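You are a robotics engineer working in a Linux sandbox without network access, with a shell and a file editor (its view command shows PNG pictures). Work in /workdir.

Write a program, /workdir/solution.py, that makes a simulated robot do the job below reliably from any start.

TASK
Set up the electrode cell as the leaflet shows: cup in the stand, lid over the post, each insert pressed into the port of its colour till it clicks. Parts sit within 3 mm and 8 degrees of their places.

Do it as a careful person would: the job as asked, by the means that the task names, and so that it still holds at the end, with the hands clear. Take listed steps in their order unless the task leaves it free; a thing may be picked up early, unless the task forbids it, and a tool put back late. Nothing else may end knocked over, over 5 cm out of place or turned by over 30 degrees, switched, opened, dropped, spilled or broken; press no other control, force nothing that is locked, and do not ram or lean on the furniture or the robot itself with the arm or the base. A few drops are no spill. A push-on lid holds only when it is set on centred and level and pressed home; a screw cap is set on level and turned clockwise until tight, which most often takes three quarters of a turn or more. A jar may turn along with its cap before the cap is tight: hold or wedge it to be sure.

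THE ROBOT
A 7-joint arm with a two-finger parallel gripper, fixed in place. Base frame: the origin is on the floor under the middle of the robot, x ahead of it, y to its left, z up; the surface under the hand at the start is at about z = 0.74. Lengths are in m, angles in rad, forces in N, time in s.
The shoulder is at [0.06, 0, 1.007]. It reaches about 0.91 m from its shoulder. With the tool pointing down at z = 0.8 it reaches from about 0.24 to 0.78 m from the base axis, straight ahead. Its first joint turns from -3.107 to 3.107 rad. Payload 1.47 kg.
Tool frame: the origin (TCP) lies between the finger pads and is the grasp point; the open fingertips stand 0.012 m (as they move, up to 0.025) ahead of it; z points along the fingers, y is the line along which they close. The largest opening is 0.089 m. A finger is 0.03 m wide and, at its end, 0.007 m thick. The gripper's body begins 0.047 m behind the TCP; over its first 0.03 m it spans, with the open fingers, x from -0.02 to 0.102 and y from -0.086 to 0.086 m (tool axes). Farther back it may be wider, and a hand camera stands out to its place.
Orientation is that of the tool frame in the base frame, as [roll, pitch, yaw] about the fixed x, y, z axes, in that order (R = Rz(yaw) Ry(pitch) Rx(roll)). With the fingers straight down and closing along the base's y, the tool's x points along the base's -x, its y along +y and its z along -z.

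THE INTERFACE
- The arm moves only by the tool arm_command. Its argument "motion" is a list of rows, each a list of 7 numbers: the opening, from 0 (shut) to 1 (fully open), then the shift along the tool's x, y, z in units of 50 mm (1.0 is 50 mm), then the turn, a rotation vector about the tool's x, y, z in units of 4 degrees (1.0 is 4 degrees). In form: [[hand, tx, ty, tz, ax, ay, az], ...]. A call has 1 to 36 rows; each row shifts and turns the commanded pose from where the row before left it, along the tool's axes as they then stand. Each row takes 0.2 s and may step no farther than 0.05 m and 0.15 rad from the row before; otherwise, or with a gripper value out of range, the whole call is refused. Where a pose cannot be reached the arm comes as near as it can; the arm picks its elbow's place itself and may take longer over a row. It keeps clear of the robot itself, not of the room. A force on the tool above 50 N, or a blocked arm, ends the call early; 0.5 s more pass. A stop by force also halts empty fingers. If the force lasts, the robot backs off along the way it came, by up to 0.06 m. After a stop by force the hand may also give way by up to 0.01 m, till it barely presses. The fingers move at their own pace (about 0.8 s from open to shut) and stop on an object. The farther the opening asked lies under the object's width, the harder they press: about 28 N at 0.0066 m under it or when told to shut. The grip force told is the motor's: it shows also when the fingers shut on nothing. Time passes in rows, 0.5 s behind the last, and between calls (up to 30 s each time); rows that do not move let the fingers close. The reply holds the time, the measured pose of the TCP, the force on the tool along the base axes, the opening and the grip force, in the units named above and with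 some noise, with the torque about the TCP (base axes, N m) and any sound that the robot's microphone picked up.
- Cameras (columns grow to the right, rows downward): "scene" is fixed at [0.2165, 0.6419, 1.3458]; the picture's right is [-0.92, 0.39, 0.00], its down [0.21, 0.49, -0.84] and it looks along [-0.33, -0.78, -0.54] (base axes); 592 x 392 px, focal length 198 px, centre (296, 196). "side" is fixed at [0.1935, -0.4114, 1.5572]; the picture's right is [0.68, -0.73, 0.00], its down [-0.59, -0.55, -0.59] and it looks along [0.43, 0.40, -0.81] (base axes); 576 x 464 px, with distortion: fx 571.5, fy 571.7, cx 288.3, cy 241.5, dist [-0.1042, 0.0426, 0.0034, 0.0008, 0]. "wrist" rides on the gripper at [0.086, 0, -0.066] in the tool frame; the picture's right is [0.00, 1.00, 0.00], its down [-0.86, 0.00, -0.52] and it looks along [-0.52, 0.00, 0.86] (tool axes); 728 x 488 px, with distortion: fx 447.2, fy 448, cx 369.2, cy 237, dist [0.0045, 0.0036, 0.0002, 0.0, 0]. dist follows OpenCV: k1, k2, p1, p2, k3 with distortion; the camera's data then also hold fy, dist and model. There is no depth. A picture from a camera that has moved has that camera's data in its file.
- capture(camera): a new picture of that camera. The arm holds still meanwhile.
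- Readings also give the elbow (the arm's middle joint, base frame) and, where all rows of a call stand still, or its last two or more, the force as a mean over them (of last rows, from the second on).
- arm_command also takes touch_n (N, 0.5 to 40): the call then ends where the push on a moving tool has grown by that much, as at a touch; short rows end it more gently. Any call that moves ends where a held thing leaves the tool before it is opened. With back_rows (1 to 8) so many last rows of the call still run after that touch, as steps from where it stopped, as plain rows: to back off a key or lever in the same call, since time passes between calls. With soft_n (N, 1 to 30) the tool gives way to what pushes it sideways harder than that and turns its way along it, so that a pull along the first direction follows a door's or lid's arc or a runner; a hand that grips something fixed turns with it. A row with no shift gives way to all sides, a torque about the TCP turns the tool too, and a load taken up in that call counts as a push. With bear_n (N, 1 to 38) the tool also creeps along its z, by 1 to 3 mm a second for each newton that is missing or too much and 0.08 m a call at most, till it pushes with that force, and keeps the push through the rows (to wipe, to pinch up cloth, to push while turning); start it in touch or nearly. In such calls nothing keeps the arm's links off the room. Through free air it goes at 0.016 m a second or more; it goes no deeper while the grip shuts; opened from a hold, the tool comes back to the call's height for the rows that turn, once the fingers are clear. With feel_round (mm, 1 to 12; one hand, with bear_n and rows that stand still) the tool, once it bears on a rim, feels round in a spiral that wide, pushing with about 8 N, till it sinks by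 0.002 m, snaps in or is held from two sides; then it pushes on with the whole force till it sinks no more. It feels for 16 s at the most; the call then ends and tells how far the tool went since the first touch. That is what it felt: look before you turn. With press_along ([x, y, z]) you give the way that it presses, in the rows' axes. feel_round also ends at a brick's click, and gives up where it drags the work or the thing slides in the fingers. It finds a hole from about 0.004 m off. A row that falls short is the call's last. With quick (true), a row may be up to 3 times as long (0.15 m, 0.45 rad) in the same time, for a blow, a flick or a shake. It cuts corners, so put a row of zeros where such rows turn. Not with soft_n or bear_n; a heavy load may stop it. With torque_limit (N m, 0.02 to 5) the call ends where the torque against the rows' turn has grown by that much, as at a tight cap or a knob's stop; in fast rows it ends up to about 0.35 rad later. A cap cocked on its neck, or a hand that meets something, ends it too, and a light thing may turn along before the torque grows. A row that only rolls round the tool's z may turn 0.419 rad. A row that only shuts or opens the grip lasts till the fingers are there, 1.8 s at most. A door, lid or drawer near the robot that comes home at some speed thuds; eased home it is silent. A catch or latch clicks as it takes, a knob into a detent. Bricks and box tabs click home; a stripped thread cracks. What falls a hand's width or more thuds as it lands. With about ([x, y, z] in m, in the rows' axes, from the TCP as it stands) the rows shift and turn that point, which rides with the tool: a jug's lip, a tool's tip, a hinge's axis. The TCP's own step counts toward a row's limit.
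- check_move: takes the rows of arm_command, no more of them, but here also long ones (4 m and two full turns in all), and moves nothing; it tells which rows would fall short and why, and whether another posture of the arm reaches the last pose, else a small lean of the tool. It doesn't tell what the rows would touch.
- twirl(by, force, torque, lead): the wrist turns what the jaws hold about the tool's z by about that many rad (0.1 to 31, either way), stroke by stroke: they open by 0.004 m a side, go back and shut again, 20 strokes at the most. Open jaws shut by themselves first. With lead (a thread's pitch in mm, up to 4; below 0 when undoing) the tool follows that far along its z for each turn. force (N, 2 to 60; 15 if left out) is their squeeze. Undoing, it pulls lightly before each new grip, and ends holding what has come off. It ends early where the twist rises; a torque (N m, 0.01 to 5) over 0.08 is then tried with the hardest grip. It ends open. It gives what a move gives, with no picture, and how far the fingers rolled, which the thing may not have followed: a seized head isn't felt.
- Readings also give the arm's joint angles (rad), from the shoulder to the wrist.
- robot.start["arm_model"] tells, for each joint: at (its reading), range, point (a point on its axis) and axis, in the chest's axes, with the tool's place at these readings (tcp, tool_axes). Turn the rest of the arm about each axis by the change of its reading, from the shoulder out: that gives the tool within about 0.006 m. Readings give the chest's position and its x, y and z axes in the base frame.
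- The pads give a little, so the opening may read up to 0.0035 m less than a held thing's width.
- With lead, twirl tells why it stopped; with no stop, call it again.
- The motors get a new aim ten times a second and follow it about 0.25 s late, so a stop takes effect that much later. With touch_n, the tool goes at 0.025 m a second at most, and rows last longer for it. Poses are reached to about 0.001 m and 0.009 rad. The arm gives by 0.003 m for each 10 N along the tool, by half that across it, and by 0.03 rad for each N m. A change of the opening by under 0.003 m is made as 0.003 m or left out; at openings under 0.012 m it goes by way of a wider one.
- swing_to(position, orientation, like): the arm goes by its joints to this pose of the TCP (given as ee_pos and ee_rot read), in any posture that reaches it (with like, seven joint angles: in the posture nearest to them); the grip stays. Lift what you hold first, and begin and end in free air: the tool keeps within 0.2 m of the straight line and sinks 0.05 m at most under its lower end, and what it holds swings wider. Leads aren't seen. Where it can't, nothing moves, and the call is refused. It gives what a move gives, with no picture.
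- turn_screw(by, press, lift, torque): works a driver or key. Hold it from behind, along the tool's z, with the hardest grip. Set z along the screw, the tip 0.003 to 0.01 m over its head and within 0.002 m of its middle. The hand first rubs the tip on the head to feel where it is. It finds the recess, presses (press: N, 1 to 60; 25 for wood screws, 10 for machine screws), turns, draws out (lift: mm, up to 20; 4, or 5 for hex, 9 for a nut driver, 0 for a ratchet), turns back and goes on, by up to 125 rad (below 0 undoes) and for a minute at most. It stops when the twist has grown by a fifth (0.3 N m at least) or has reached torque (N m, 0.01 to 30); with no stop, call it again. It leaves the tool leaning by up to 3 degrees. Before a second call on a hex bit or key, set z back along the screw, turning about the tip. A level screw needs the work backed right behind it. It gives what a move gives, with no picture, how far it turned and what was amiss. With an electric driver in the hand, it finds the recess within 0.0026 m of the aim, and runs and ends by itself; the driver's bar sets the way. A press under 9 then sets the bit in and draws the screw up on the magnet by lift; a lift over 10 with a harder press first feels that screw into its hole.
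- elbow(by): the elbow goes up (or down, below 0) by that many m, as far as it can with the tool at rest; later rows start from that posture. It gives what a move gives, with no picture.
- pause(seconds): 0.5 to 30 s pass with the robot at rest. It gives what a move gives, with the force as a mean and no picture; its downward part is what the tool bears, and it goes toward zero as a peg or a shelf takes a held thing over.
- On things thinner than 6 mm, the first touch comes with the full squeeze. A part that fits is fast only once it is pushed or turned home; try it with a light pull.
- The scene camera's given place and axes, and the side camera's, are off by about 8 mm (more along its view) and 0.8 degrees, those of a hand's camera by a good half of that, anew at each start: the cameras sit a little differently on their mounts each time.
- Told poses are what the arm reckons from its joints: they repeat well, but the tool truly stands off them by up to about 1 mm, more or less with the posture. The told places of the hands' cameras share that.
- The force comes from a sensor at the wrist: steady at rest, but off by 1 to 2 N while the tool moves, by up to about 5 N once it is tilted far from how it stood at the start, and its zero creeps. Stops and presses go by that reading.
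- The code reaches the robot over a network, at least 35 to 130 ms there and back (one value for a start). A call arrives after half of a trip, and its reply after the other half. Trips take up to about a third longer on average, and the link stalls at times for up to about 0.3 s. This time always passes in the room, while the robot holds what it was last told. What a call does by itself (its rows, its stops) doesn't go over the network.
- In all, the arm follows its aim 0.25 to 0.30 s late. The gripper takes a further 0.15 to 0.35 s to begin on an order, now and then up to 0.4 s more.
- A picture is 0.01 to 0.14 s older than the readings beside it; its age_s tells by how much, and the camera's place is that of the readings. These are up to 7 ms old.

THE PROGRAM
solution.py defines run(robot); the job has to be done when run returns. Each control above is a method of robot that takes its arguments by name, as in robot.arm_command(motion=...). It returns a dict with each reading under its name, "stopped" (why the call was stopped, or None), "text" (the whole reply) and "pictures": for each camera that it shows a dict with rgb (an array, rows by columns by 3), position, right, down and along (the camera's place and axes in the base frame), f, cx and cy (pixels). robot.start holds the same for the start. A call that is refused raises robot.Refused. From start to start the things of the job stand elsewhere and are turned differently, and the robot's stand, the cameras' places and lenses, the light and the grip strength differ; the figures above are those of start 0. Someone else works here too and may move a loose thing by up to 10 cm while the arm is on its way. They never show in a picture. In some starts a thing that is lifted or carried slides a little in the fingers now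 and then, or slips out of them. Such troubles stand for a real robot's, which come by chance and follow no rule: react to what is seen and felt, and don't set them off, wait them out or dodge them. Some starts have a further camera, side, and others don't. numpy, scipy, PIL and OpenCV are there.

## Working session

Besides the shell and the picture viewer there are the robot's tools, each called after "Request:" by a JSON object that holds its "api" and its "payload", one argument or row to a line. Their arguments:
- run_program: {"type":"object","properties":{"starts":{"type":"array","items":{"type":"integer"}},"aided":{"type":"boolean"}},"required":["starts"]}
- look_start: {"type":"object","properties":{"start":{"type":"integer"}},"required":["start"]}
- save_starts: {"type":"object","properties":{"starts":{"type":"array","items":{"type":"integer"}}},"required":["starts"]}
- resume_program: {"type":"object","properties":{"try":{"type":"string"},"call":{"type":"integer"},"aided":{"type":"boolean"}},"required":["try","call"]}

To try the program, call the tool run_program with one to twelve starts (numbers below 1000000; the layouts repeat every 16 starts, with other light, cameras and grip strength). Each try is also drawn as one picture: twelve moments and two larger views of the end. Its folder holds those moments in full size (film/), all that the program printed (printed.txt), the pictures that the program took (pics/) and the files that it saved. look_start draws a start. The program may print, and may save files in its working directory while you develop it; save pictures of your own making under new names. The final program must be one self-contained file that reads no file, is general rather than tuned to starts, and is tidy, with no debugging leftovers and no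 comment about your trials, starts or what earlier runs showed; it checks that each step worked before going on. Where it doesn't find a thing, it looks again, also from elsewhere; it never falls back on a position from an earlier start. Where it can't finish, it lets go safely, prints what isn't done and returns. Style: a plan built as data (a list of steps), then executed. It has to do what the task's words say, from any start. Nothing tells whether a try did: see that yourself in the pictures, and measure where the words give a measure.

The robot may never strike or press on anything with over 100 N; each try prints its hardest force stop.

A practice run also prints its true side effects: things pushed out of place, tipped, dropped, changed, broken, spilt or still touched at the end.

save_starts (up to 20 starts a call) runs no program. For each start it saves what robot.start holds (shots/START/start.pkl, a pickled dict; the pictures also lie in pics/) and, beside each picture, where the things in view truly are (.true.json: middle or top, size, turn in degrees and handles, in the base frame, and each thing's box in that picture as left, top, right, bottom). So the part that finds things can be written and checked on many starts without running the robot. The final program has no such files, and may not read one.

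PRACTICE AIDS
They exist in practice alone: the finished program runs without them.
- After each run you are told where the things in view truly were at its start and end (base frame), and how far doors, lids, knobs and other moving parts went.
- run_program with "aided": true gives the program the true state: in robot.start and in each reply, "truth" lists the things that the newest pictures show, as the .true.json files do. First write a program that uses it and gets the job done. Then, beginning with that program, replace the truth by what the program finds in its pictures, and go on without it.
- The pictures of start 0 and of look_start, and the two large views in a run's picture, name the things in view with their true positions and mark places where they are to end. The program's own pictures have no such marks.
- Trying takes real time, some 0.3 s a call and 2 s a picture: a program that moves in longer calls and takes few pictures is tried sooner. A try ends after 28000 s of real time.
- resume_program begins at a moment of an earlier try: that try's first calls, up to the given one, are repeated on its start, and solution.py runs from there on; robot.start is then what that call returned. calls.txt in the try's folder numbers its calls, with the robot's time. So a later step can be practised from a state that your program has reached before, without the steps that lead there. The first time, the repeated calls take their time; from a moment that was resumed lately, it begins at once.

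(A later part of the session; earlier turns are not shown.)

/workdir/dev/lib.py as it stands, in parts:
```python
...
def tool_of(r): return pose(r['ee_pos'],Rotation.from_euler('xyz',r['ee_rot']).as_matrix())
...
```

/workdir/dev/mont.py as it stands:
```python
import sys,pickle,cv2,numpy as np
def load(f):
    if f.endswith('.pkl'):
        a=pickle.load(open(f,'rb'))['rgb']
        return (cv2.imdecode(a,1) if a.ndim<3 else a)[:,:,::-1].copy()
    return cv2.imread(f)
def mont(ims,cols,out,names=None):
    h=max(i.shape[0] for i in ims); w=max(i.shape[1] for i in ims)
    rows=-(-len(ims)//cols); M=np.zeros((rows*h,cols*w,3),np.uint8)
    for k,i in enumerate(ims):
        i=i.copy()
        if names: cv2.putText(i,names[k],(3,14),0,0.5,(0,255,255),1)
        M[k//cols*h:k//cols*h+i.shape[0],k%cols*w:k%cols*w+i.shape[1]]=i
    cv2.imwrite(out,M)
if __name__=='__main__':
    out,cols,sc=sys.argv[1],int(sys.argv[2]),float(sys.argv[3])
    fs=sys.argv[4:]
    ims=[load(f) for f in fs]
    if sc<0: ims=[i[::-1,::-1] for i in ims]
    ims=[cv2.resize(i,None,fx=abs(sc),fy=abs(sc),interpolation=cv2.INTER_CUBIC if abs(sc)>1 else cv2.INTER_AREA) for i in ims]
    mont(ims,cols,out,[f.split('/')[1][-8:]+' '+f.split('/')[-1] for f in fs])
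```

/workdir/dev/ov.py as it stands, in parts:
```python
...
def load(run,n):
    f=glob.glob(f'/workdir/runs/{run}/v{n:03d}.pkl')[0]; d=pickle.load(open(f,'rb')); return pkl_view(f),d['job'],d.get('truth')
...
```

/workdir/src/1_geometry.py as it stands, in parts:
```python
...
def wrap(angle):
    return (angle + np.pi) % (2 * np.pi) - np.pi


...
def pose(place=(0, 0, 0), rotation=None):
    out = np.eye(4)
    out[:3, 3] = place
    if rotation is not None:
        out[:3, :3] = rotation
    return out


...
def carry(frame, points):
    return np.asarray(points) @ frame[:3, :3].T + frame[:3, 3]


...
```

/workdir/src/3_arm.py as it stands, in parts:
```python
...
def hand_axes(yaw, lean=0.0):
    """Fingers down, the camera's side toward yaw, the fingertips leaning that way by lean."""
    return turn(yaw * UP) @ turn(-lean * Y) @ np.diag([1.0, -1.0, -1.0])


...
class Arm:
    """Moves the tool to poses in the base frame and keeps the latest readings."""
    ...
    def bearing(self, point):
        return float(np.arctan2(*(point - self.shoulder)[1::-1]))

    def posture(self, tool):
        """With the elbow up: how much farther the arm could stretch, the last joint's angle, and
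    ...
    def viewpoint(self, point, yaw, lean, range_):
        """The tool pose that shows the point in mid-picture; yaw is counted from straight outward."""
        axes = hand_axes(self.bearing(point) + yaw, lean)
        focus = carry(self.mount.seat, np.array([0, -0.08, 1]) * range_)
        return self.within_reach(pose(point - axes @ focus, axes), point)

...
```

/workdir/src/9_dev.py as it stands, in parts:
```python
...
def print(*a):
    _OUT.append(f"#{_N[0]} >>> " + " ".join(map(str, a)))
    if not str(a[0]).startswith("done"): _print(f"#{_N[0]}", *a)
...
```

Request:
{"api": "run_program", "payload": {
  "starts": [48,49,50,51,52,53,54,55,56,60,62,63],
  "aided": true
}}

```text
start 48: the program ran to its end; ended at 515 s after 314 calls; force stops 0; side effects: none; picture: runs/013_start48/film.png
truly, at the start (base frame, m): cell stand middle [0.562, -0.027, 0.797], turned 176.0 degrees; glass cell cup middle [0.573, 0.269, 0.783], turned 103.0 degrees; cell lid middle [0.598, 0.128, 0.757], turned -105.0 degrees; port stopper middle [0.583, -0.34, 0.816], turned -98.0 degrees; gas inlet tube middle [0.588, -0.304, 0.803], turned -98.0 degrees; counter electrode middle [0.593, -0.269, 0.812], turned -98.0 degrees; reference electrode middle [0.598, -0.233, 0.819], turned -98.0 degrees; working electrode middle [0.602, -0.197, 0.827], turned -98.0 degrees; electrode holder middle [0.593, -0.269, 0.778], turned -98.0 degrees
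truly, at the end (base frame, m): cell stand middle [0.562, -0.027, 0.797], turned 176.0 degrees; glass cell cup middle [0.563, -0.022, 0.797], turned 161.0 degrees; cell lid middle [0.562, -0.035, 0.834], turned 178.0 degrees; port stopper middle [0.562, -0.007, 0.844], turned -100.0 degrees; gas inlet tube middle [0.547, -0.017, 0.832], turned -100.0 degrees; counter electrode middle [0.577, -0.018, 0.841], turned -98.0 degrees; reference electrode middle [0.552, -0.034, 0.848], turned -70.0 degrees; working electrode middle [0.571, -0.035, 0.855], turned -39.0 degrees; cell leaflet middle [0.808, 0.031, 0.873], turned -90.0 degrees; electrode holder middle [0.591, -0.268, 0.778], turned -97.0 degrees; cell parts board middle [0.61, 0.218, 0.744], turned -79.0 degrees

start 49: the program ran to its end; ended at 515 s after 328 calls; force stops 0; side effects: none; picture: runs/013_start49/film.png
truly, at the start (base frame, m): cell stand middle [0.611, 0.097, 0.797], turned -114.0 degrees; glass cell cup middle [0.516, 0.414, 0.781], turned -31.0 degrees; cell lid middle [0.521, 0.249, 0.757], turned -29.0 degrees; port stopper middle [0.579, -0.233, 0.816], turned -96.0 degrees; gas inlet tube middle [0.583, -0.197, 0.803], turned -96.0 degrees; counter electrode middle [0.587, -0.162, 0.812], turned -96.0 degrees; reference electrode middle [0.591, -0.126, 0.819], turned -96.0 degrees; working electrode middle [0.595, -0.09, 0.827], turned -96.0 degrees; cell parts board middle [0.544, 0.31, 0.744], turned -73.0 degrees
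truly, at the end (base frame, m): cell stand middle [0.611, 0.097, 0.797], turned -114.0 degrees; glass cell cup middle [0.606, 0.099, 0.797], turned -46.0 degrees; cell lid middle [0.617, 0.093, 0.834], turned -112.0 degrees; port stopper middle [0.591, 0.104, 0.844], turned -92.0 degrees; gas inlet tube middle [0.596, 0.086, 0.832], turned -89.0 degrees; counter electrode middle [0.607, 0.114, 0.841], turned -103.0 degrees; reference electrode middle [0.614, 0.085, 0.848], turned 3.0 degrees; working electrode middle [0.621, 0.102, 0.855], turned -42.0 degrees; cell leaflet middle [0.816, 0.146, 0.873], turned -89.0 degrees; cell parts board middle [0.544, 0.31, 0.744], turned -73.0 degrees; electrode holder middle [0.586, -0.161, 0.778], turned -96.0 degrees

start 50: the program ran to its end; ended at 517 s after 320 calls; force stops 0; side effects: none; picture: runs/013_start50/film.png
truly, at the start (base frame, m): cell stand middle [0.561, 0.141, 0.797], turned 9.0 degrees; glass cell cup middle [0.585, 0.444, 0.783], turned 18.0 degrees; cell lid middle [0.618, 0.287, 0.757], turned -86.0 degrees; port stopper middle [0.568, -0.184, 0.816], turned -75.0 degrees; gas inlet tube middle [0.559, -0.149, 0.803], turned -75.0 degrees; counter electrode middle [0.55, -0.115, 0.812], turned -75.0 degrees; reference electrode middle [0.541, -0.08, 0.819], turned -75.0 degrees; working electrode middle [0.532, -0.045, 0.827], turned -75.0 degrees; electrode holder middle [0.55, -0.115, 0.778], turned -75.0 degrees; blue scrub top middle [0.797, -0.232, 0.788], its own corners (two of the hem, then the upper outer ends) [[0.703, -0.241, 0.747], [0.807, -0.213, 0.746], [0.716, -0.362, 0.756], [0.728, -0.173, 0.745]], the middle of its top edge [0.907, -0.265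, 0.749], 12% lying open
truly, at the end (base frame, m): cell stand middle [0.561, 0.141, 0.797], turned 9.0 degrees; glass cell cup middle [0.562, 0.136, 0.797], turned 79.0 degrees; cell lid middle [0.56, 0.149, 0.834], turned 7.0 degrees; port stopper middle [0.563, 0.121, 0.844], turned -129.0 degrees; gas inlet tube middle [0.576, 0.133, 0.832], turned -84.0 degrees; counter electrode middle [0.547, 0.13, 0.841], turned -159.0 degrees; reference electrode middle [0.569, 0.15, 0.848], turned -53.0 degrees; working electrode middle [0.55, 0.148, 0.855], turned 173.0 degrees; electrode holder middle [0.549, -0.114, 0.778], turned -75.0 degrees; cell leaflet middle [0.817, 0.213, 0.873], turned -97.0 degrees; cell parts board middle [0.56, 0.359, 0.744], turned -88.0 degrees

start 51: the program ran to its end; ended at 312 s after 154 calls; force stops 0; side effects: none; picture: runs/013_start51/film.png
truly, at the start (base frame, m): cell stand middle [0.707, -0.06, 0.797], turned 36.0 degrees; glass cell cup middle [0.707, 0.201, 0.783], turned -11.0 degrees; cell lid middle [0.6, 0.236, 0.755], turned 72.0 degrees; port stopper middle [0.645, -0.363, 0.816], turned -82.0 degrees; gas inlet tube middle [0.64, -0.328, 0.803], turned -82.0 degrees; counter electrode middle [0.635, -0.292, 0.812], turned -82.0 degrees; reference electrode middle [0.63, -0.256, 0.819], turned -82.0 degrees; working electrode middle [0.625, -0.221, 0.827], turned -82.0 degrees; cell parts board middle [0.659, 0.17, 0.744], turned -96.0 degrees
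truly, at the end (base frame, m): cell stand middle [0.707, -0.06, 0.797], turned 36.0 degrees; glass cell cup middle [0.707, 0.201, 0.783], turned -11.0 degrees; cell lid middle [0.6, 0.236, 0.755], turned 72.0 degrees; port stopper middle [0.645, -0.363, 0.816], turned -82.0 degrees; gas inlet tube middle [0.64, -0.328, 0.803], turned -82.0 degrees; counter electrode middle [0.635, -0.292, 0.812], turned -82.0 degrees; reference electrode middle [0.63, -0.256, 0.819], turned -82.0 degrees; working electrode middle [0.625, -0.221, 0.827], turned -82.0 degrees
#22 parts found and camera calibrated: the hand did not get to its place
#48 parts found and camera calibrated: the hand did not get to its place
#75 parts found and camera calibrated: the hand did not get to its place
#101 parts found and camera calibrated: the hand did not get to its place
#126 parts found and camera calibrated: the hand did not get to its place
#151 parts found and camera calibrated: the hand did not get to its place
#154 not done: parts found and camera calibrated; cup in the stand; lid over the post; black insert in its port; black insert clicked home; yellow insert in its port; yellow insert clicked home; red insert in its port; red insert clicked home; blue insert in its port; blue insert clicked home; green insert in its port; green insert clicked home; hand clear and cell checked

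start 52: the program ran to its end; ended at 322 s after 157 calls; force stops 0; side effects: none; picture: runs/013_start52/film.png
truly, at the start (base frame, m): cell stand middle [0.719, 0.06, 0.797], turned -117.0 degrees; glass cell cup middle [0.643, 0.311, 0.783], turned -131.0 degrees; cell lid middle [0.635, 0.205, 0.757], turned 100.0 degrees; port stopper middle [0.619, -0.276, 0.816], turned -102.0 degrees; gas inlet tube middle [0.627, -0.24, 0.803], turned -102.0 degrees; counter electrode middle [0.634, -0.205, 0.812], turned -102.0 degrees; reference electrode middle [0.642, -0.17, 0.819], turned -102.0 degrees; working electrode middle [0.65, -0.135, 0.826], turned -102.0 degrees; electrode holder middle [0.634, -0.205, 0.778], turned -102.0 degrees
truly, at the end (base frame, m): cell stand middle [0.719, 0.06, 0.797], turned -117.0 degrees; glass cell cup middle [0.643, 0.311, 0.783], turned -131.0 degrees; cell lid middle [0.635, 0.205, 0.757], turned 100.0 degrees; port stopper middle [0.619, -0.276, 0.816], turned -102.0 degrees; gas inlet tube middle [0.627, -0.24, 0.803], turned -102.0 degrees; counter electrode middle [0.634, -0.205, 0.812], turned -102.0 degrees; reference electrode middle [0.642, -0.17, 0.819], turned -102.0 degrees; working electrode middle [0.65, -0.135, 0.826], turned -102.0 degrees
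#24 parts found and camera calibrated: the hand did not get to its place
#51 parts found and camera calibrated: the hand did not get to its place
#76 parts found and camera calibrated: the hand did not get to its place
#103 parts found and camera calibrated: the hand did not get to its place
#129 parts found and camera calibrated: the hand did not get to its place
#154 parts found and camera calibrated: the hand did not get to its place
#157 not done: parts found and camera calibrated; cup in the stand; lid over the post; black insert in its port; black insert clicked home; yellow insert in its port; yellow insert clicked home; red insert in its port; red insert clicked home; blue insert in its port; blue insert clicked home; green insert in its port; green insert clicked home; hand clear and cell checked

start 53: the program ran to its end; ended at 573 s after 354 calls; force stops 0; side effects: none; picture: runs/013_start53/film.png
truly, at the start (base frame, m): cell stand middle [0.68, -0.026, 0.797], turned -92.0 degrees; glass cell cup middle [0.68, 0.292, 0.78], turned 8.0 degrees; cell lid middle [0.65, 0.124, 0.757], turned 1.0 degrees; port stopper middle [0.689, -0.31, 0.816], turned -80.0 degrees; gas inlet tube middle [0.683, -0.274, 0.803], turned -80.0 degrees; counter electrode middle [0.676, -0.239, 0.812], turned -80.0 degrees; reference electrode middle [0.67, -0.203, 0.819], turned -80.0 degrees; working electrode middle [0.663, -0.168, 0.827], turned -80.0 degrees; cell parts board middle [0.628, 0.194, 0.744], turned -77.0 degrees
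truly, at the end (base frame, m): cell stand middle [0.68, -0.026, 0.797], turned -92.0 degrees; glass cell cup middle [0.674, -0.025, 0.797], turned 6.0 degrees; cell lid middle [0.687, -0.026, 0.834], turned -92.0 degrees; port stopper middle [0.659, -0.025, 0.844], turned -82.0 degrees; gas inlet tube middle [0.669, -0.04, 0.832], turned -66.0 degrees; counter electrode middle [0.67, -0.011, 0.841], turned -95.0 degrees; reference electrode middle [0.687, -0.035, 0.848], turned 23.0 degrees; working electrode middle [0.687, -0.017, 0.855], turned -21.0 degrees; cell leaflet middle [0.882, 0.09, 0.873], turned -90.0 degrees; electrode holder middle [0.677, -0.239, 0.778], turned -80.0 degrees; cell parts board middle [0.628, 0.194, 0.744], turned -77.0 degrees

start 54: the program ran to its end; ended at 320 s after 161 calls; force stops 0; side effects: none; picture: runs/013_start54/film.png
truly, at the start (base frame, m): cell stand middle [0.616, 0.096, 0.797], turned -156.0 degrees; glass cell cup middle [0.621, 0.368, 0.783], turned 9.0 degrees; cell lid middle [0.61, 0.249, 0.757], turned -93.0 degrees; port stopper middle [0.651, -0.232, 0.816], turned -98.0 degrees; gas inlet tube middle [0.656, -0.196, 0.803], turned -98.0 degrees; counter electrode middle [0.661, -0.161, 0.812], turned -98.0 degrees; reference electrode middle [0.666, -0.125, 0.819], turned -98.0 degrees; working electrode middle [0.672, -0.09, 0.827], turned -98.0 degrees
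truly, at the end (base frame, m): cell stand middle [0.616, 0.096, 0.797], turned -156.0 degrees; glass cell cup middle [0.621, 0.368, 0.783], turned 9.0 degrees; cell lid middle [0.61, 0.249, 0.757], turned -93.0 degrees; port stopper middle [0.651, -0.232, 0.816], turned -98.0 degrees; gas inlet tube middle [0.656, -0.196, 0.803], turned -98.0 degrees; counter electrode middle [0.661, -0.161, 0.812], turned -98.0 degrees; reference electrode middle [0.666, -0.125, 0.819], turned -98.0 degrees; working electrode middle [0.672, -0.09, 0.827], turned -98.0 degrees
#24 parts found and camera calibrated: the hand did not get to its place
#50 parts found and camera calibrated: the hand did not get to its place
#76 parts found and camera calibrated: the hand did not get to its place
#103 parts found and camera calibrated: the hand did not get to its place
#130 parts found and camera calibrated: the hand did not get to its place
#157 parts found and camera calibrated: the hand did not get to its place
#161 not done: parts found and camera calibrated; cup in the stand; lid over the post; black insert in its port; black insert clicked home; yellow insert in its port; yellow insert clicked home; red insert in its port; red insert clicked home; blue insert in its port; blue insert clicked home; green insert in its port; green insert clicked home; hand clear and cell checked

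start 55: the program ran to its end; ended at 330 s after 161 calls; force stops 0; side effects: none; picture: runs/013_start55/film.png
truly, at the start (base frame, m): cell stand middle [0.676, 0.168, 0.797], turned 76.0 degrees; glass cell cup middle [0.653, 0.424, 0.783], turned 60.0 degrees; cell lid middle [0.555, 0.398, 0.757], turned -17.0 degrees; port stopper middle [0.627, -0.152, 0.816], turned -80.0 degrees; gas inlet tube middle [0.621, -0.117, 0.803], turned -80.0 degrees; counter electrode middle [0.615, -0.081, 0.812], turned -80.0 degrees; reference electrode middle [0.609, -0.046, 0.819], turned -80.0 degrees; working electrode middle [0.602, -0.01, 0.827], turned -80.0 degrees; electrode holder middle [0.615, -0.081, 0.778], turned -80.0 degrees; blue scrub top middle [0.847, -0.232, 0.788], its own corners (two of the hem, then the upper outer ends) [[0.753, -0.241, 0.747], [0.857, -0.213, 0.746], [0.766, -0.362, 0.756], [0.778, -0.173, 0.745]], the middle of its top edge [0.957, -0.265, 0.749], 12% lying open; laundry basket middle [0.855, -0.255, 0.785], turned -90.0 degrees
truly, at the end (base frame, m): cell stand middle [0.676, 0.168, 0.797], turned 76.0 degrees; glass cell cup middle [0.653, 0.424, 0.783], turned 60.0 degrees; cell lid middle [0.555, 0.398, 0.757], turned -17.0 degrees; port stopper middle [0.627, -0.152, 0.816], turned -80.0 degrees; gas inlet tube middle [0.621, -0.117, 0.803], turned -80.0 degrees; counter electrode middle [0.615, -0.081, 0.812], turned -80.0 degrees; reference electrode middle [0.609, -0.046, 0.819], turned -80.0 degrees; working electrode middle [0.602, -0.01, 0.827], turned -80.0 degrees; electrode holder middle [0.615, -0.081, 0.778], turned -80.0 degrees
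#22 parts found and camera calibrated: the hand did not get to its place
#49 parts found and camera calibrated: the hand did not get to its place
#76 parts found and camera calibrated: the hand did not get to its place
#103 parts found and camera calibrated: the hand did not get to its place
#130 parts found and camera calibrated: the hand did not get to its place
#157 parts found and camera calibrated: the hand did not get to its place
#161 not done: parts found and camera calibrated; cup in the stand; lid over the post; black insert in its port; black insert clicked home; yellow insert in its port; yellow insert clicked home; red insert in its port; red insert clicked home; blue insert in its port; blue insert clicked home; green insert in its port; green insert clicked home; hand clear and cell checked

start 56: the program ran to its end; ended at 317 s after 157 calls; force stops 0; side effects: none; picture: runs/013_start56/film.png
truly, at the start (base frame, m): cell stand middle [0.561, -0.007, 0.797], turned 115.0 degrees; glass cell cup middle [0.536, 0.253, 0.78], turned 65.0 degrees; cell lid middle [0.649, 0.245, 0.757], turned -31.0 degrees; port stopper middle [0.583, -0.296, 0.816], turned -89.0 degrees; gas inlet tube middle [0.583, -0.26, 0.803], turned -89.0 degrees; counter electrode middle [0.582, -0.224, 0.812], turned -89.0 degrees; reference electrode middle [0.582, -0.188, 0.819], turned -89.0 degrees; working electrode middle [0.582, -0.152, 0.827], turned -89.0 degrees; electrode holder middle [0.582, -0.224, 0.778], turned -89.0 degrees; cell parts board middle [0.61, 0.21, 0.744], turned -90.0 degrees
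truly, at the end (base frame, m): cell stand middle [0.561, -0.007, 0.797], turned 115.0 degrees; glass cell cup middle [0.536, 0.253, 0.78], turned 65.0 degrees; cell lid middle [0.649, 0.245, 0.757], turned -31.0 degrees; port stopper middle [0.583, -0.296, 0.816], turned -89.0 degrees; gas inlet tube middle [0.583, -0.26, 0.803], turned -89.0 degrees; counter electrode middle [0.582, -0.224, 0.812], turned -89.0 degrees; reference electrode middle [0.582, -0.188, 0.819], turned -89.0 degrees; working electrode middle [0.582, -0.152, 0.827], turned -89.0 degrees
#23 parts found and camera calibrated: the hand did not get to its place
#49 parts found and camera calibrated: the hand did not get to its place
#75 parts found and camera calibrated: the hand did not get to its place
#102 parts found and camera calibrated: the hand did not get to its place
#128 parts found and camera calibrated: the hand did not get to its place
#154 parts found and camera calibrated: the hand did not get to its place
#157 not done: parts found and camera calibrated; cup in the stand; lid over the post; black insert in its port; black insert clicked home; yellow insert in its port; yellow insert clicked home; red insert in its port; red insert clicked home; blue insert in its port; blue insert clicked home; green insert in its port; green insert clicked home; hand clear and cell checked

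start 60: the program ran to its end; ended at 636 s after 392 calls; force stops 0; side effects: none; picture: runs/013_start60/film.png
truly, at the start (base frame, m): cell stand middle [0.739, 0.089, 0.797], turned -82.0 degrees; glass cell cup middle [0.718, 0.329, 0.783], turned 86.0 degrees; cell lid middle [0.724, 0.227, 0.757], turned -125.0 degrees; port stopper middle [0.704, -0.178, 0.816], turned -82.0 degrees; gas inlet tube middle [0.699, -0.142, 0.803], turned -82.0 degrees; counter electrode middle [0.693, -0.106, 0.812], turned -82.0 degrees; reference electrode middle [0.688, -0.071, 0.819], turned -82.0 degrees; working electrode middle [0.683, -0.035, 0.827], turned -82.0 degrees; electrode holder middle [0.693, -0.106, 0.778], turned -82.0 degrees
truly, at the end (base frame, m): cell stand middle [0.739, 0.089, 0.797], turned -82.0 degrees; glass cell cup middle [0.734, 0.087, 0.797], turned 86.0 degrees; cell lid middle [0.746, 0.089, 0.834], turned -81.0 degrees; port stopper middle [0.718, 0.085, 0.844], turned -89.0 degrees; gas inlet tube middle [0.731, 0.072, 0.832], turned -84.0 degrees; counter electrode middle [0.727, 0.101, 0.841], turned -74.0 degrees; reference electrode middle [0.747, 0.08, 0.848], turned 33.0 degrees; working electrode middle [0.745, 0.098, 0.855], turned -72.0 degrees; electrode holder middle [0.693, -0.106, 0.778], turned -82.0 degrees; cell leaflet middle [0.972, 0.114, 0.873], turned -88.0 degrees; cell parts board middle [0.749, 0.313, 0.744], turned -104.0 degrees
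#70 cup in the stand: the cup does not sit as it should

start 62: the program ran to its end; ended at 321 s after 161 calls; force stops 0; side effects: none; picture: runs/013_start62/film.png
truly, at the start (base frame, m): cell stand middle [0.691, 0.036, 0.797], turned -144.0 degrees; glass cell cup middle [0.779, 0.202, 0.781], turned -5.0 degrees; cell lid middle [0.646, 0.194, 0.755], turned -171.0 degrees; port stopper middle [0.699, -0.259, 0.816], turned -105.0 degrees; gas inlet tube middle [0.708, -0.224, 0.803], turned -105.0 degrees; counter electrode middle [0.718, -0.189, 0.812], turned -105.0 degrees; reference electrode middle [0.727, -0.155, 0.819], turned -105.0 degrees; working electrode middle [0.737, -0.12, 0.827], turned -105.0 degrees
truly, at the end (base frame, m): cell stand middle [0.691, 0.036, 0.797], turned -144.0 degrees; glass cell cup middle [0.779, 0.202, 0.781], turned -5.0 degrees; cell lid middle [0.646, 0.194, 0.755], turned -171.0 degrees; port stopper middle [0.699, -0.259, 0.816], turned -105.0 degrees; gas inlet tube middle [0.708, -0.224, 0.803], turned -105.0 degrees; counter electrode middle [0.718, -0.189, 0.812], turned -105.0 degrees; reference electrode middle [0.727, -0.155, 0.819], turned -105.0 degrees; working electrode middle [0.737, -0.12, 0.827], turned -105.0 degrees
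#22 parts found and camera calibrated: the hand did not get to its place
#50 parts found and camera calibrated: the hand did not get to its place
#76 parts found and camera calibrated: the hand did not get to its place
#103 parts found and camera calibrated: the hand did not get to its place
#130 parts found and camera calibrated: the hand did not get to its place
#157 parts found and camera calibrated: the hand did not get to its place
#161 not done: parts found and camera calibrated; cup in the stand; lid over the post; black insert in its port; black insert clicked home; yellow insert in its port; yellow insert clicked home; red insert in its port; red insert clicked home; blue insert in its port; blue insert clicked home; green insert in its port; green insert clicked home; hand clear and cell checked

start 63: the program ran to its end; ended at 645 s after 385 calls; force stops 0; side effects: none; picture: runs/013_start63/film.png
truly, at the start (base frame, m): cell stand middle [0.651, 0.041, 0.797], turned -2.0 degrees; glass cell cup middle [0.659, 0.327, 0.783], turned 14.0 degrees; cell lid middle [0.654, 0.231, 0.757], turned 165.0 degrees; port stopper middle [0.66, -0.281, 0.816], turned -84.0 degrees; gas inlet tube middle [0.656, -0.245, 0.803], turned -84.0 degrees; counter electrode middle [0.652, -0.209, 0.812], turned -84.0 degrees; reference electrode middle [0.649, -0.173, 0.819], turned -84.0 degrees; working electrode middle [0.645, -0.137, 0.827], turned -84.0 degrees; electrode holder middle [0.652, -0.209, 0.778], turned -84.0 degrees
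truly, at the end (base frame, m): cell stand middle [0.651, 0.041, 0.797], turned -2.0 degrees; glass cell cup middle [0.651, 0.035, 0.797], turned -48.0 degrees; cell lid middle [0.652, 0.048, 0.834], turned -4.0 degrees; port stopper middle [0.65, 0.02, 0.844], turned -85.0 degrees; gas inlet tube middle [0.665, 0.03, 0.832], turned -85.0 degrees; counter electrode middle [0.636, 0.032, 0.841], turned -87.0 degrees; reference electrode middle [0.661, 0.047, 0.848], turned -58.0 degrees; working electrode middle [0.643, 0.048, 0.855], turned 151.0 degrees; cell leaflet middle [0.892, 0.071, 0.873], turned -95.0 degrees; electrode holder middle [0.652, -0.209, 0.778], turned -84.0 degrees; cell parts board middle [0.674, 0.275, 0.744], turned -106.0 degrees
#23 parts found and camera calibrated: the hand did not get to its place
```

```bash
cd /workdir; for s in 51 54 63; do echo == $s; sed -n 1,60p runs/013_start$s/notes.txt | cut -c1-210 | awk '/>>>/{print; exit} {print}' | tail -9; done; python3 - <<'E'
import pickle
L=pickle.load(open('/workdir/runs/013_start54/log.pkl','rb'))
for i in range(17,25):
    n,kw,r=L[i]
    print(i+1,n,r.get('ee_pos'),r.get('joint angles'),r.get('stopped'), [l for l in r['text'].split('\n') if 'reach' in l or 'short' in l])
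E
```

```text
== 51
  .15 t27.6 arm_c 3  p[0.6193, 0.1601, 0.8885] F[-0.41, -0.07, 0.33] w0.0888 g0.2 j7 -1.998 
#16 track lid [608.7 232.5 766.2] h71.4 z[-0.309 0.038] s0.99/346 [608.7 232.5 766.2] h71.4 z[-0.309 0.038] s0.99/346
  .17 t30.8 arm_c 12  p[0.5659, 0.2581, 0.9089] F[-0.32, 0.19, -0.04] w0.0888 g0.0 j7 -1.916 
  .18 t32.1 arm_c 3  p[0.5659, 0.258, 0.9089] F[-0.27, 0.17, -0.14] w0.0888 g0.2 j7 -1.916 
#19 track lid [609.1 231.7 766.4] h71.7 z[-0.299 0.031] s1.00/346 [609.1 231.7 766.4] h71.7 z[-0.299 0.031] s1.00/346
  .20 t36.1 arm_c 34  p[0.5589, 0.2347, 0.9025] F[-0.5, -0.1, -0.1] w0.0888 g0.1 j7 -3.061 {'out of reach, approached as far as the arm can': 'row 15 (row 15: joint 7 at its end (1 is at the shoulder); short by
  .21 t36.9 arm_c 20  p[0.5581, 0.2353, 0.9014] F[-0.2, 0.0, 0.2] w0.0888 g0.0 j7 -3.06 {'out of reach, approached as far as the arm can': 'row 1 (row 1: joint 7 at its end (1 is at the shoulder); short by 0.00
  .22 t37.8 arm_c 20  p[0.5581, 0.2354, 0.9015] F[-0.2, 0.1, 0.2] w0.0888 g0.1 j7 -3.06 {'out of reach, approached as far as the arm can': 'row 1 (row 1: joint 7 at its end (1 is at the shoulder); short by 0.00
#22 >>> parts found and camera calibrated: the hand did not get to its place
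== 54
#18 track lid [594.7 244.4 774.7] h-96.9 z[-0.408 0.064] s0.27/346 [598.8 248.0 761.8] h-93.2 z[-0.001 -0.004] s1.00/346
  .19 t33.5 arm_c 12  p[0.5553, 0.2733, 0.9044] F[0.27, 0.0, -0.22] w0.0887 g0.1 j7 -1.963 
  .20 t34.7 arm_c 3  p[0.5552, 0.2735, 0.9045] F[0.33, 0.07, -0.09] w0.0887 g0.1 j7 -1.963 
#21 track lid [601.9 246.3 756.2] h-95.9 z[-0.083 0.065] s0.18/346 [607.2 244.6 753.8] h-88.7 z[-0.125 0.187] s0.37/346
#21 search lid [602.2 248.5 765.2] h-93.0 z[0.000 -0.005] s0.97/346
  .22 t38.9 arm_c 34  p[0.5493, 0.2503, 0.8989] F[0.3, 0.0, -0.4] w0.0887 g0.1 j7 -3.06 {'out of reach, approached as far as the arm can': 'row 15 (row 15: joint 7 at its end (1 is at the shoulder); short by 0.
  .23 t39.7 arm_c 20  p[0.549, 0.2506, 0.8985] F[0.2, -0.1, -0.2] w0.0887 g0.1 j7 -3.06 {'out of reach, approached as far as the arm can': 'row 1 (row 1: joint 7 at its end (1 is at the shoulder); short by 0.00
  .24 t40.6 arm_c 20  p[0.549, 0.2506, 0.8985] F[0.2, -0.1, -0.3] w0.0887 g0.1 j7 -3.06 {'out of reach, approached as far as the arm can': 'row 1 (row 1: joint 7 at its end (1 is at the shoulder); short by 0.00
#24 >>> parts found and camera calibrated: the hand did not get to its place
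== 63
  .17 t30.6 arm_c 12  p[0.6208, 0.2673, 0.9123] F[0.06, -0.31, 0.08] w0.0889 g0.0 j7 -1.972 
  .18 t31.8 arm_c 3  p[0.6208, 0.2672, 0.9122] F[0.03, -0.36, 0.24] w0.0889 g0.1 j7 -1.972 
#19 track lid [671.1 237.5 759.5] h165.0 z[-0.023 0.002] s0.09/346 [653.4 245.3 784.8] h169.4 z[0.177 -0.116] s0.16/346
#19 search lid [661.2 249.1 770.9] h164.8 z[0.005 -0.004] s0.97/346
  .20 t36.6 arm_c 20  p[0.5962, 0.2225, 0.8945] F[-0.53, -1.5, 0.48] w0.0889 g0.1 j7 -0.278 
  .21 t44.7 arm_c 36  p[0.5959, 0.2223, 0.8942] F[-0.5, -1.1, -0.3] w0.0889 g0.0 j7 3.051 {'out of reach, approached as far as the arm can': 'row 33 (row 33: joint 7 at its end (1 is at the shoulder); short by 
  .22 t45.5 arm_c 19  p[0.5952, 0.2211, 0.8936] F[-0.2, -1.3, 0.2] w0.0889 g0.2 j7 3.058 {'out of reach, approached as far as the arm can': 'row 1 (row 1: joint 7 at its end (1 is at the shoulder); short by 0.0
  .23 t46.5 arm_c 19  p[0.5952, 0.2211, 0.8937] F[-0.6, -1.4, 0.1] w0.0889 g0.1 j7 3.072 {'out of reach, approached as far as the arm can': 'row 1 (row 1: joint 7 at its end (1 is at the shoulder); short by 0.0
#23 >>> parts found and camera calibrated: the hand did not get to its place
18 capture None None None []
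19 arm_command [0.5553, 0.2733, 0.9044] [0.642, 0.312, -0.091, 1.859, -0.187, 0.885, -1.963] None []
20 arm_command [0.5552, 0.2735, 0.9045] [0.642, 0.312, -0.091, 1.859, -0.187, 0.885, -1.963] None []
21 capture None None None []
22 arm_command [0.5493, 0.2503, 0.8989] [-0.75, 1.272, 1.721, 2.059, -1.562, 1.431, -3.06] None ['out of reach, approached as far as the arm can: row 15 (row 15: joint 7 at its end (1 is at the shoulder); short by 0.002 m and 0.122 rad)']
23 arm_command [0.549, 0.2506, 0.8985] [-0.749, 1.271, 1.719, 2.059, -1.562, 1.429, -3.06] None ['out of reach, approached as far as the arm can: row 1 (row 1: joint 7 at its end (1 is at the shoulder); short by 0.002 m and 0.122 rad)']
24 arm_command [0.549, 0.2506, 0.8985] [-0.749, 1.271, 1.719, 2.059, -1.562, 1.429, -3.06] None ['out of reach, approached as far as the arm can: row 1 (row 1: joint 7 at its end (1 is at the shoulder); short by 0.002 m and 0.122 rad)']
25 arm_command [0.5488, 0.2497, 0.9513] [-0.773, 1.107, 1.763, 2.002, -1.386, 1.393, 1.503] None []
```

```bash
cd /workdir; diff <(sed -n '/def posture/,/def raise_elbow/p' src/3_arm.py) <(sed -n '/def posture/,/def rows_to/p' old/src_before_recovery/3_arm.py); grep -n "CALIBRATION_VIEWS" -A2 old/src_before_recovery/4_job.py | head; grep -v '^  \.' runs/013_start60/notes.txt | sed -n '/approach/,/lid over/p' | cut -c1-220 | head -40
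```

```text
12c12
<             dip = np.arccos(np.clip(cosine, -1, 1)) + FOREARM_SKEW
---
>             dip = np.arccos(np.clip(cosine, -1, 1)) - FOREARM_SKEW
21c21
<         return max((0.03 - spare) / 0.024, (abs(roll) - 2.3) / 0.5, (0.35 - bend) / 0.2, 0.0)
---
>         return max((0.03 - spare) / 0.024, (abs(roll) - 2.3) / 0.5, (0.45 - bend) / 0.2, 0.0)
39c39
<     def raise_elbow(self):
---
>     def rows_to(self, target, step):
82:CALIBRATION_VIEWS = [(0, 0.3, 0.3, 0.13), (1.2, 0.5, 0.23, 0), (2.2, -0.2, 0.24, 0), (0, 0.7, 0.23, 0),
83-                     (0, 0.05, 0.22, 0), (-2.2, -0.2, 0.24, 0), (-1.2, 0.5, 0.23, 0), (0, 0.3, 0.3, -0.13)]
84-ABOVE_ALL = BENCH_Z + 0.2
--
419:        for yaw, lean, range_, beside in CALIBRATION_VIEWS:
420-            point = self.where["lid"][:3, 3]
421-            self.travel(arm.viewpoint(point + beside * spoke(arm.bearing(point) + np.pi / 2), yaw, lean, range_))
#42 approach ['cup'] (-0.55 0.37 -0.59) 0.212 [716.6 328.2 815.8] h-150.0 z[0.133 0.074] (0.026 -0.07 1.00) 0.441
#47 hold cup moved (-0.25 -0.07 0.26) (0.22 -0.022 0.000) [1.3 0.1 -2.3] h-180.0 z[0.150 0.004] s1.00/73
#51 hold cup moved (0.008 0.001 0.010) (-0.006 -0.009 0.000) [1.3 0.1 -2.3] h-180.0 z[0.150 0.004] s0.99/73
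#51 track stand [734.9 88.0 762.2] h-82.2 z[-0.000 -0.000] s0.77/167 [735.0 88.0 762.2] h-82.2 z[-0.000 0.000] s0.75/167
#51 search stand [734.9 88.0 762.2] h-82.2 z[-0.000 -0.000] s0.77/167
#51 approach ['stand'] (-0.26 0.58 -1.20) 0.354 [734.0 87.6 829.7] h-150.0 z[0.132 0.072] (0.08 -0.46 0.86) 0.000
#54 hold cup moved (-0.003 0.002 -0.006) (-0.012 0.011 -0.000) [1.3 0.1 -2.3] h-180.0 z[0.150 0.004] s0.99/73
#54 track stand [734.3 87.8 761.4] h-82.3 z[-0.000 -0.000] s0.83/149 [734.4 87.7 761.5] h-82.2 z[0.000 -0.000] s0.79/151
#54 approach ['stand'] (-1.06 0.041 -0.24) 0.364 [733.4 87.3 829.0] h-150.0 z[0.132 0.072] (0.08 -0.46 0.86) 0.000
#56 lower (0.96 0.26 0.64) True
#62 lower (0.76 0.36 0.54) (-2.42 -0.19 9.25)
#66 track stand [734.8 88.0 761.8] h-82.3 z[-0.000 -0.000] s0.64/201 [734.9 88.0 762.0] h-82.3 z[-0.000 -0.000] s0.62/201
#66 search stand None
#70 track stand [734.8 87.4 763.2] h-82.3 z[-0.000 -0.000] s0.98/204 [734.8 87.4 763.2] h-82.3 z[-0.000 -0.000] s0.97/204
#70 track cup [734.3 88.1 833.9] h29.9 z[-0.067 0.034] s1.00/144 [734.3 88.1 833.9] h29.9 z[-0.065 0.034] s1.00/144
#70 in place cup True (-0.58 0.68 0.74) (-2.92 -3.24 29.93)
#70 >>> cup in the stand: the cup does not sit as it should
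#73 search cup [734.6 87.7 832.9] h0.0 z[-0.019 -0.001] s1.00/144
#77 track cup [733.9 88.3 832.4] h-0.0 z[-0.001 0.002] s0.90/144 [733.9 88.3 832.4] h-0.0 z[-0.001 0.002] s0.90/144
#77 approach ['cup'] (0.33 0.67 -0.91) 1.144 [733.9 88.3 830.2] h180.0 z[0.001 -0.002] (0.042 0.13 1.13) 0.007
#82 hold cup moved (0.11 -0.011 -0.20) (0.047 -0.20 -0.000) [-0.1 0.0 -1.9] h180.0 z[-0.004 0.001] s1.00/93
#84 hold cup moved (-0.010 0.002 -0.007) (0.005 0.007 -0.000) [-0.1 0.0 -1.9] h180.0 z[-0.004 0.001] s1.00/93
#84 track stand [734.9 87.2 761.8] h-82.3 z[-0.000 0.000] s0.94/189 [734.9 87.2 761.8] h-82.3 z[-0.000 0.000] s0.94/190
#84 approach ['stand'] (-0.07 0.18 -1.56) 0.132 [735.0 87.2 829.9] h-180.0 z[-0.004 -0.001] (0.039 0.13 1.14) 0.002
#87 hold cup moved (-0.005 -0.002 -0.005) (0.001 0.008 -0.000) [-0.1 0.0 -1.9] h180.0 z[-0.004 0.001] s1.00/93
#87 track stand [734.4 87.4 761.0] h-82.3 z[-0.000 0.000] s0.82/157 [734.4 87.4 761.0] h-82.3 z[-0.000 0.000] s0.82/157
#87 approach ['stand'] (-0.63 -0.12 -0.79) 0.213 [734.6 87.4 829.1] h-180.0 z[-0.004 -0.001] (0.040 0.13 1.14) 0.002
#89 lower (0.23 -0.18 1.19) True
#95 lower (0.53 0.32 1.29) (-0.94 1.09 8.31)
#99 track stand [734.3 87.4 761.2] h-82.3 z[-0.000 0.000] s0.81/200 [734.3 87.5 761.2] h-82.3 z[-0.000 0.000] s0.82/200
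#99 track cup [733.9 86.9 832.2] h-0.1 z[-0.002 0.002] s0.93/144 [733.9 86.9 832.2] h-0.1 z[-0.002 0.002] s0.93/144
#99 in place cup True (-0.34 -0.53 1.06) (-0.12 -0.11 -0.15)
#99 >>> done: cup in the stand
#104 track lid [713.6 234.4 767.1] h-125.0 z[-0.004 0.004] s0.98/346 [713.6 234.4 767.1] h-125.0 z[-0.004 0.004] s0.98/346
#104 approach ['lid'] (0.38 0.43 -0.36) 0.498 [713.6 234.5 773.3] h145.0 z[0.004 -0.004] (0.031 0.96 1.08) 0.136
#109 hold lid moved (-0.07 0.19 0.15) (-0.08 0.37 -0.21) [0.3 -0.1 7.2] h-90.1 z[0.003 0.005] s0.97/317
#113 hold lid moved (0.017 -0.026 -0.025) (-0.011 0.012 0.000) [0.3 -0.1 7.3] h-90.1 z[0.004 0.005] s0.96/317
#113 track stand [734.5 87.2 761.6] h-82.3 z[-0.000 0.000] s0.92/148 [736.6 87.5 761.5] h-82.3 z[-0.000 0.000] s0.78/150
#113 track cup [734.1 86.5 828.5] h-0.1 z[0.008 0.185] s0.83/6 [733.6 86.6 829.8] h-0.2 z[0.004 0.076] s0.86/7
#113 track stand [734.5 87.2 761.6] h-82.3 z[-0.000 0.000] s0.93/148 [736.6 87.5 761.5] h-82.3 z[-0.000 0.000] s0.78/150
```

```bash
cd /workdir; cat > dev/t_post.py <<'E'
from lib import *
import types
d=pickle.load(open('/workdir/shots/0/start.pkl','rb'))
R=types.SimpleNamespace(start=d)
arm=Arm(R)
rows=[]
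for f in sorted(glob.glob('/workdir/runs/01[03]*/log.pkl')):
    for n,kw,r in pickle.load(open(f,'rb')):
        if 'ee_pos' in r and n=='arm_command':
            rows.append((tool_of(r),np.array(r['joint angles']),np.array(r['elbow'])))
rows=rows[::3]
print(len(rows), arm.shoulder)
import __main__
for sk in (0.2225,-0.2225,0):
    globals()['FOREARM_SKEW']=sk
    E=[]
    for t,j,e in rows:
        p=arm.posture(t); E.append((wrap(p.roll-j[6]),p.bend-abs(j[5]),abs(j[2]),abs(j[5]),t[2,2]))
    E=np.array(E); ok=E[:,2]<0.5
    print(sk,'roll err pct',np.round(np.percentile(np.abs(E[ok,0]),[50,90,99,100]),2),'bend',np.round(np.percentile(E[ok,1],[1,10,50,90,99]),2), 'j6',np.round(np.percentile(E[ok,3],[0,1,10,50]),2), ok.mean())
E
cd dev; OMP_NUM_THREADS=1 python3 t_post.py; cd ..; python3 - <<'E'
import pickle,numpy as np
L=pickle.load(open('/workdir/runs/013_start54/log.pkl','rb'))
for i in range(8,25):
    n,kw,r=L[i]
    if n=='arm_command': print(i+1,len(kw['motion']),np.round(np.sum(kw['motion'],0)[4:]*np.radians(4),2),r.get('ee_rot'),r.get('joint angles'))
E
```

```text
2100 [5.9900e-02 1.0000e-04 1.0069e+00]
0.2225 roll err pct [0.05 0.13 0.21 3.05] bend [-0.18 -0.02 -0.    0.    0.01] j6 [0.01 0.46 0.78 1.09] 0.8414285714285714
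-0.2225 roll err pct [0.05 0.13 0.21 3.05] bend [-0.18 -0.02 -0.    0.    0.01] j6 [0.01 0.46 0.78 1.09] 0.8414285714285714
0 roll err pct [0.05 0.13 0.21 3.05] bend [-0.18 -0.02 -0.    0.    0.01] j6 [0.01 0.46 0.78 1.09] 0.8414285714285714
9 3 [-0.  0. -0.] [-3.141, -0.448, -0.311] [0.264, -0.002, -0.576, 1.925, 0.002, 0.77, -0.003]
10 3 [-0.  0.  0.] [-3.141, -0.448, -0.311] [0.264, -0.002, -0.576, 1.925, 0.002, 0.77, -0.003]
12 16 [ 0.33 -0.13 -0.91] [-3.14, -0.302, 0.646] [0.777, 0.197, -0.138, 1.881, 0.042, 0.763, -0.026]
13 3 [-0. -0. -0.] [3.135, -0.302, 0.656] [0.778, 0.195, -0.138, 1.887, 0.033, 0.759, -0.028]
14 3 [ 0. -0.  0.] [-3.138, -0.302, 0.653] [0.775, 0.192, -0.136, 1.892, 0.045, 0.756, -0.037]
16 11 [ 0.46  0.29 -0.99] [3.141, -0.648, 1.73] [0.155, 0.473, -0.08, 1.731, 0.77, 1.136, -2.056]
17 3 [ 0.  0. -0.] [3.141, -0.648, 1.73] [0.155, 0.473, -0.08, 1.733, 0.77, 1.136, -2.056]
19 12 [ 0.19 -0.73 -0.95] [-3.142, 0.197, 2.634] [0.642, 0.312, -0.091, 1.859, -0.187, 0.885, -1.963]
20 3 [ 0. -0.  0.] [-3.142, 0.197, 2.634] [0.642, 0.312, -0.091, 1.859, -0.187, 0.885, -1.963]
22 34 [ 0.16 -0.16 -4.03] [-2.826, 0.147, -1.845] [-0.75, 1.272, 1.721, 2.059, -1.562, 1.431, -3.06]
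23 20 [ 0.22  0.02 -2.27] [-2.826, 0.145, -1.845] [-0.749, 1.271, 1.719, 2.059, -1.562, 1.429, -3.06]
24 20 [ 0.23  0.02 -2.27] [-2.826, 0.145, -1.845] [-0.749, 1.271, 1.719, 2.059, -1.562, 1.429, -3.06]
25 36 [-0.    0.    4.62] [-3.019, -0.323, -0.222] [-0.773, 1.107, 1.763, 2.002, -1.386, 1.393, 1.503]
```

```bash
cd /workdir/dev; cat > /tmp/t.py <<'E'
from lib import *
import types
d=pickle.load(open('/workdir/shots/0/start.pkl','rb'))
arm=Arm(types.SimpleNamespace(start=d))
print({k:np.round(v,4).tolist() for k,v in d['arm_model'].items() if k in('at','point','axis','tcp','range')})
p=np.array([.6022,.2485,.765])
for lean in np.arange(0,1,.1):
    axes=hand_axes(arm.bearing(p),lean); focus=carry(arm.mount.seat,np.array([0,-.08,1])*.23)
    t=pose(p-axes@focus,axes); print(round(lean,1),np.round(t[:3,3],3),np.round(arm.posture(t),2), np.round(arm.posture(arm.viewpoint(p,0,lean,.23)),2))
E
PYTHONPATH=. python3 /tmp/t.py
```

```text
Traceback (most recent call last):
  File "/tmp/t.py", line 1, in <module>
    from lib import *
  File "/workdir/dev/lib.py", line 3, in <module>
    from mont import mont
  File "/workdir/dev/mont.py", line 1, in <module>
    import sys,pickle,cv2,numpy as np
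ModuleNotFoundError: No module named 'cv2'
```

```bash
cd /workdir/dev; cp /tmp/t.py t_tmp.py; echo $PYTHONPATH; python3 t_tmp.py
```

```text
{'at': [1.7303, -0.4674, -1.308, 1.8659, -0.4555, 1.423, -2.6173], 'range': [[-3.0543, 3.0543], [-2.0246, 2.0595], [-3.0543, 3.0543], [-0.0524, 3.159], [-3.0543, 3.0543], [-1.6581, 3.1067], [-3.0543, 3.0543]], 'point': [[0.06, 0.0, 0.0], [0.06, 0.0, 0.0], [0.081, -0.1303, 0.2616], [0.1291, -0.1103, 0.2677], [0.4483, 0.035, 0.286], [0.4483, 0.035, 0.286], [0.514, 0.073, 0.189]], 'axis': [[0.0, 0.0, 1.0], [-0.9873, -0.1588, 0.0], [0.0716, -0.4448, 0.8928], [-0.3935, 0.8099, 0.4351], [0.8561, 0.4953, -0.1476], [-0.5007, 0.8656, 0.0], [-0.0003, -0.0002, -1.0]], 'tcp': [0.514, 0.073, 0.0392]}
0.0 [0.618 0.255 0.906] [ 0.09 -0.    1.12] [ 0.09 -0.    1.12]
0.1 [0.605 0.25  0.907] [ 0.13 -0.    0.93] [ 0.13 -0.    0.93]
0.2 [0.592 0.244 0.907] [ 0.17 -0.    0.75] [ 0.17 -0.    0.75]
0.3 [0.579 0.238 0.905] [ 0.21 -0.    0.56] [ 0.21 -0.    0.56]
0.4 [0.566 0.232 0.902] [ 0.25 -0.    0.38] [ 0.25 -0.    0.38]
0.5 [0.554 0.226 0.897] [ 0.28 -0.    0.19] [ 0.25 -0.    0.34]
0.6 [0.542 0.221 0.891] [ 0.18 -3.14  0.35] [ 0.18 -3.14  0.35]
0.7 [0.531 0.216 0.884] [ 0.22 -3.14  0.17] [ 0.18 -3.14  0.31]
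0.8 [0.521 0.211 0.876] [ 0.25 -3.14  0.02] [ 0.18 -3.14  0.35]
0.9 [0.511 0.207 0.866] [ 0.29 -3.14  0.05] [ 0.18 -3.14  0.31]
```

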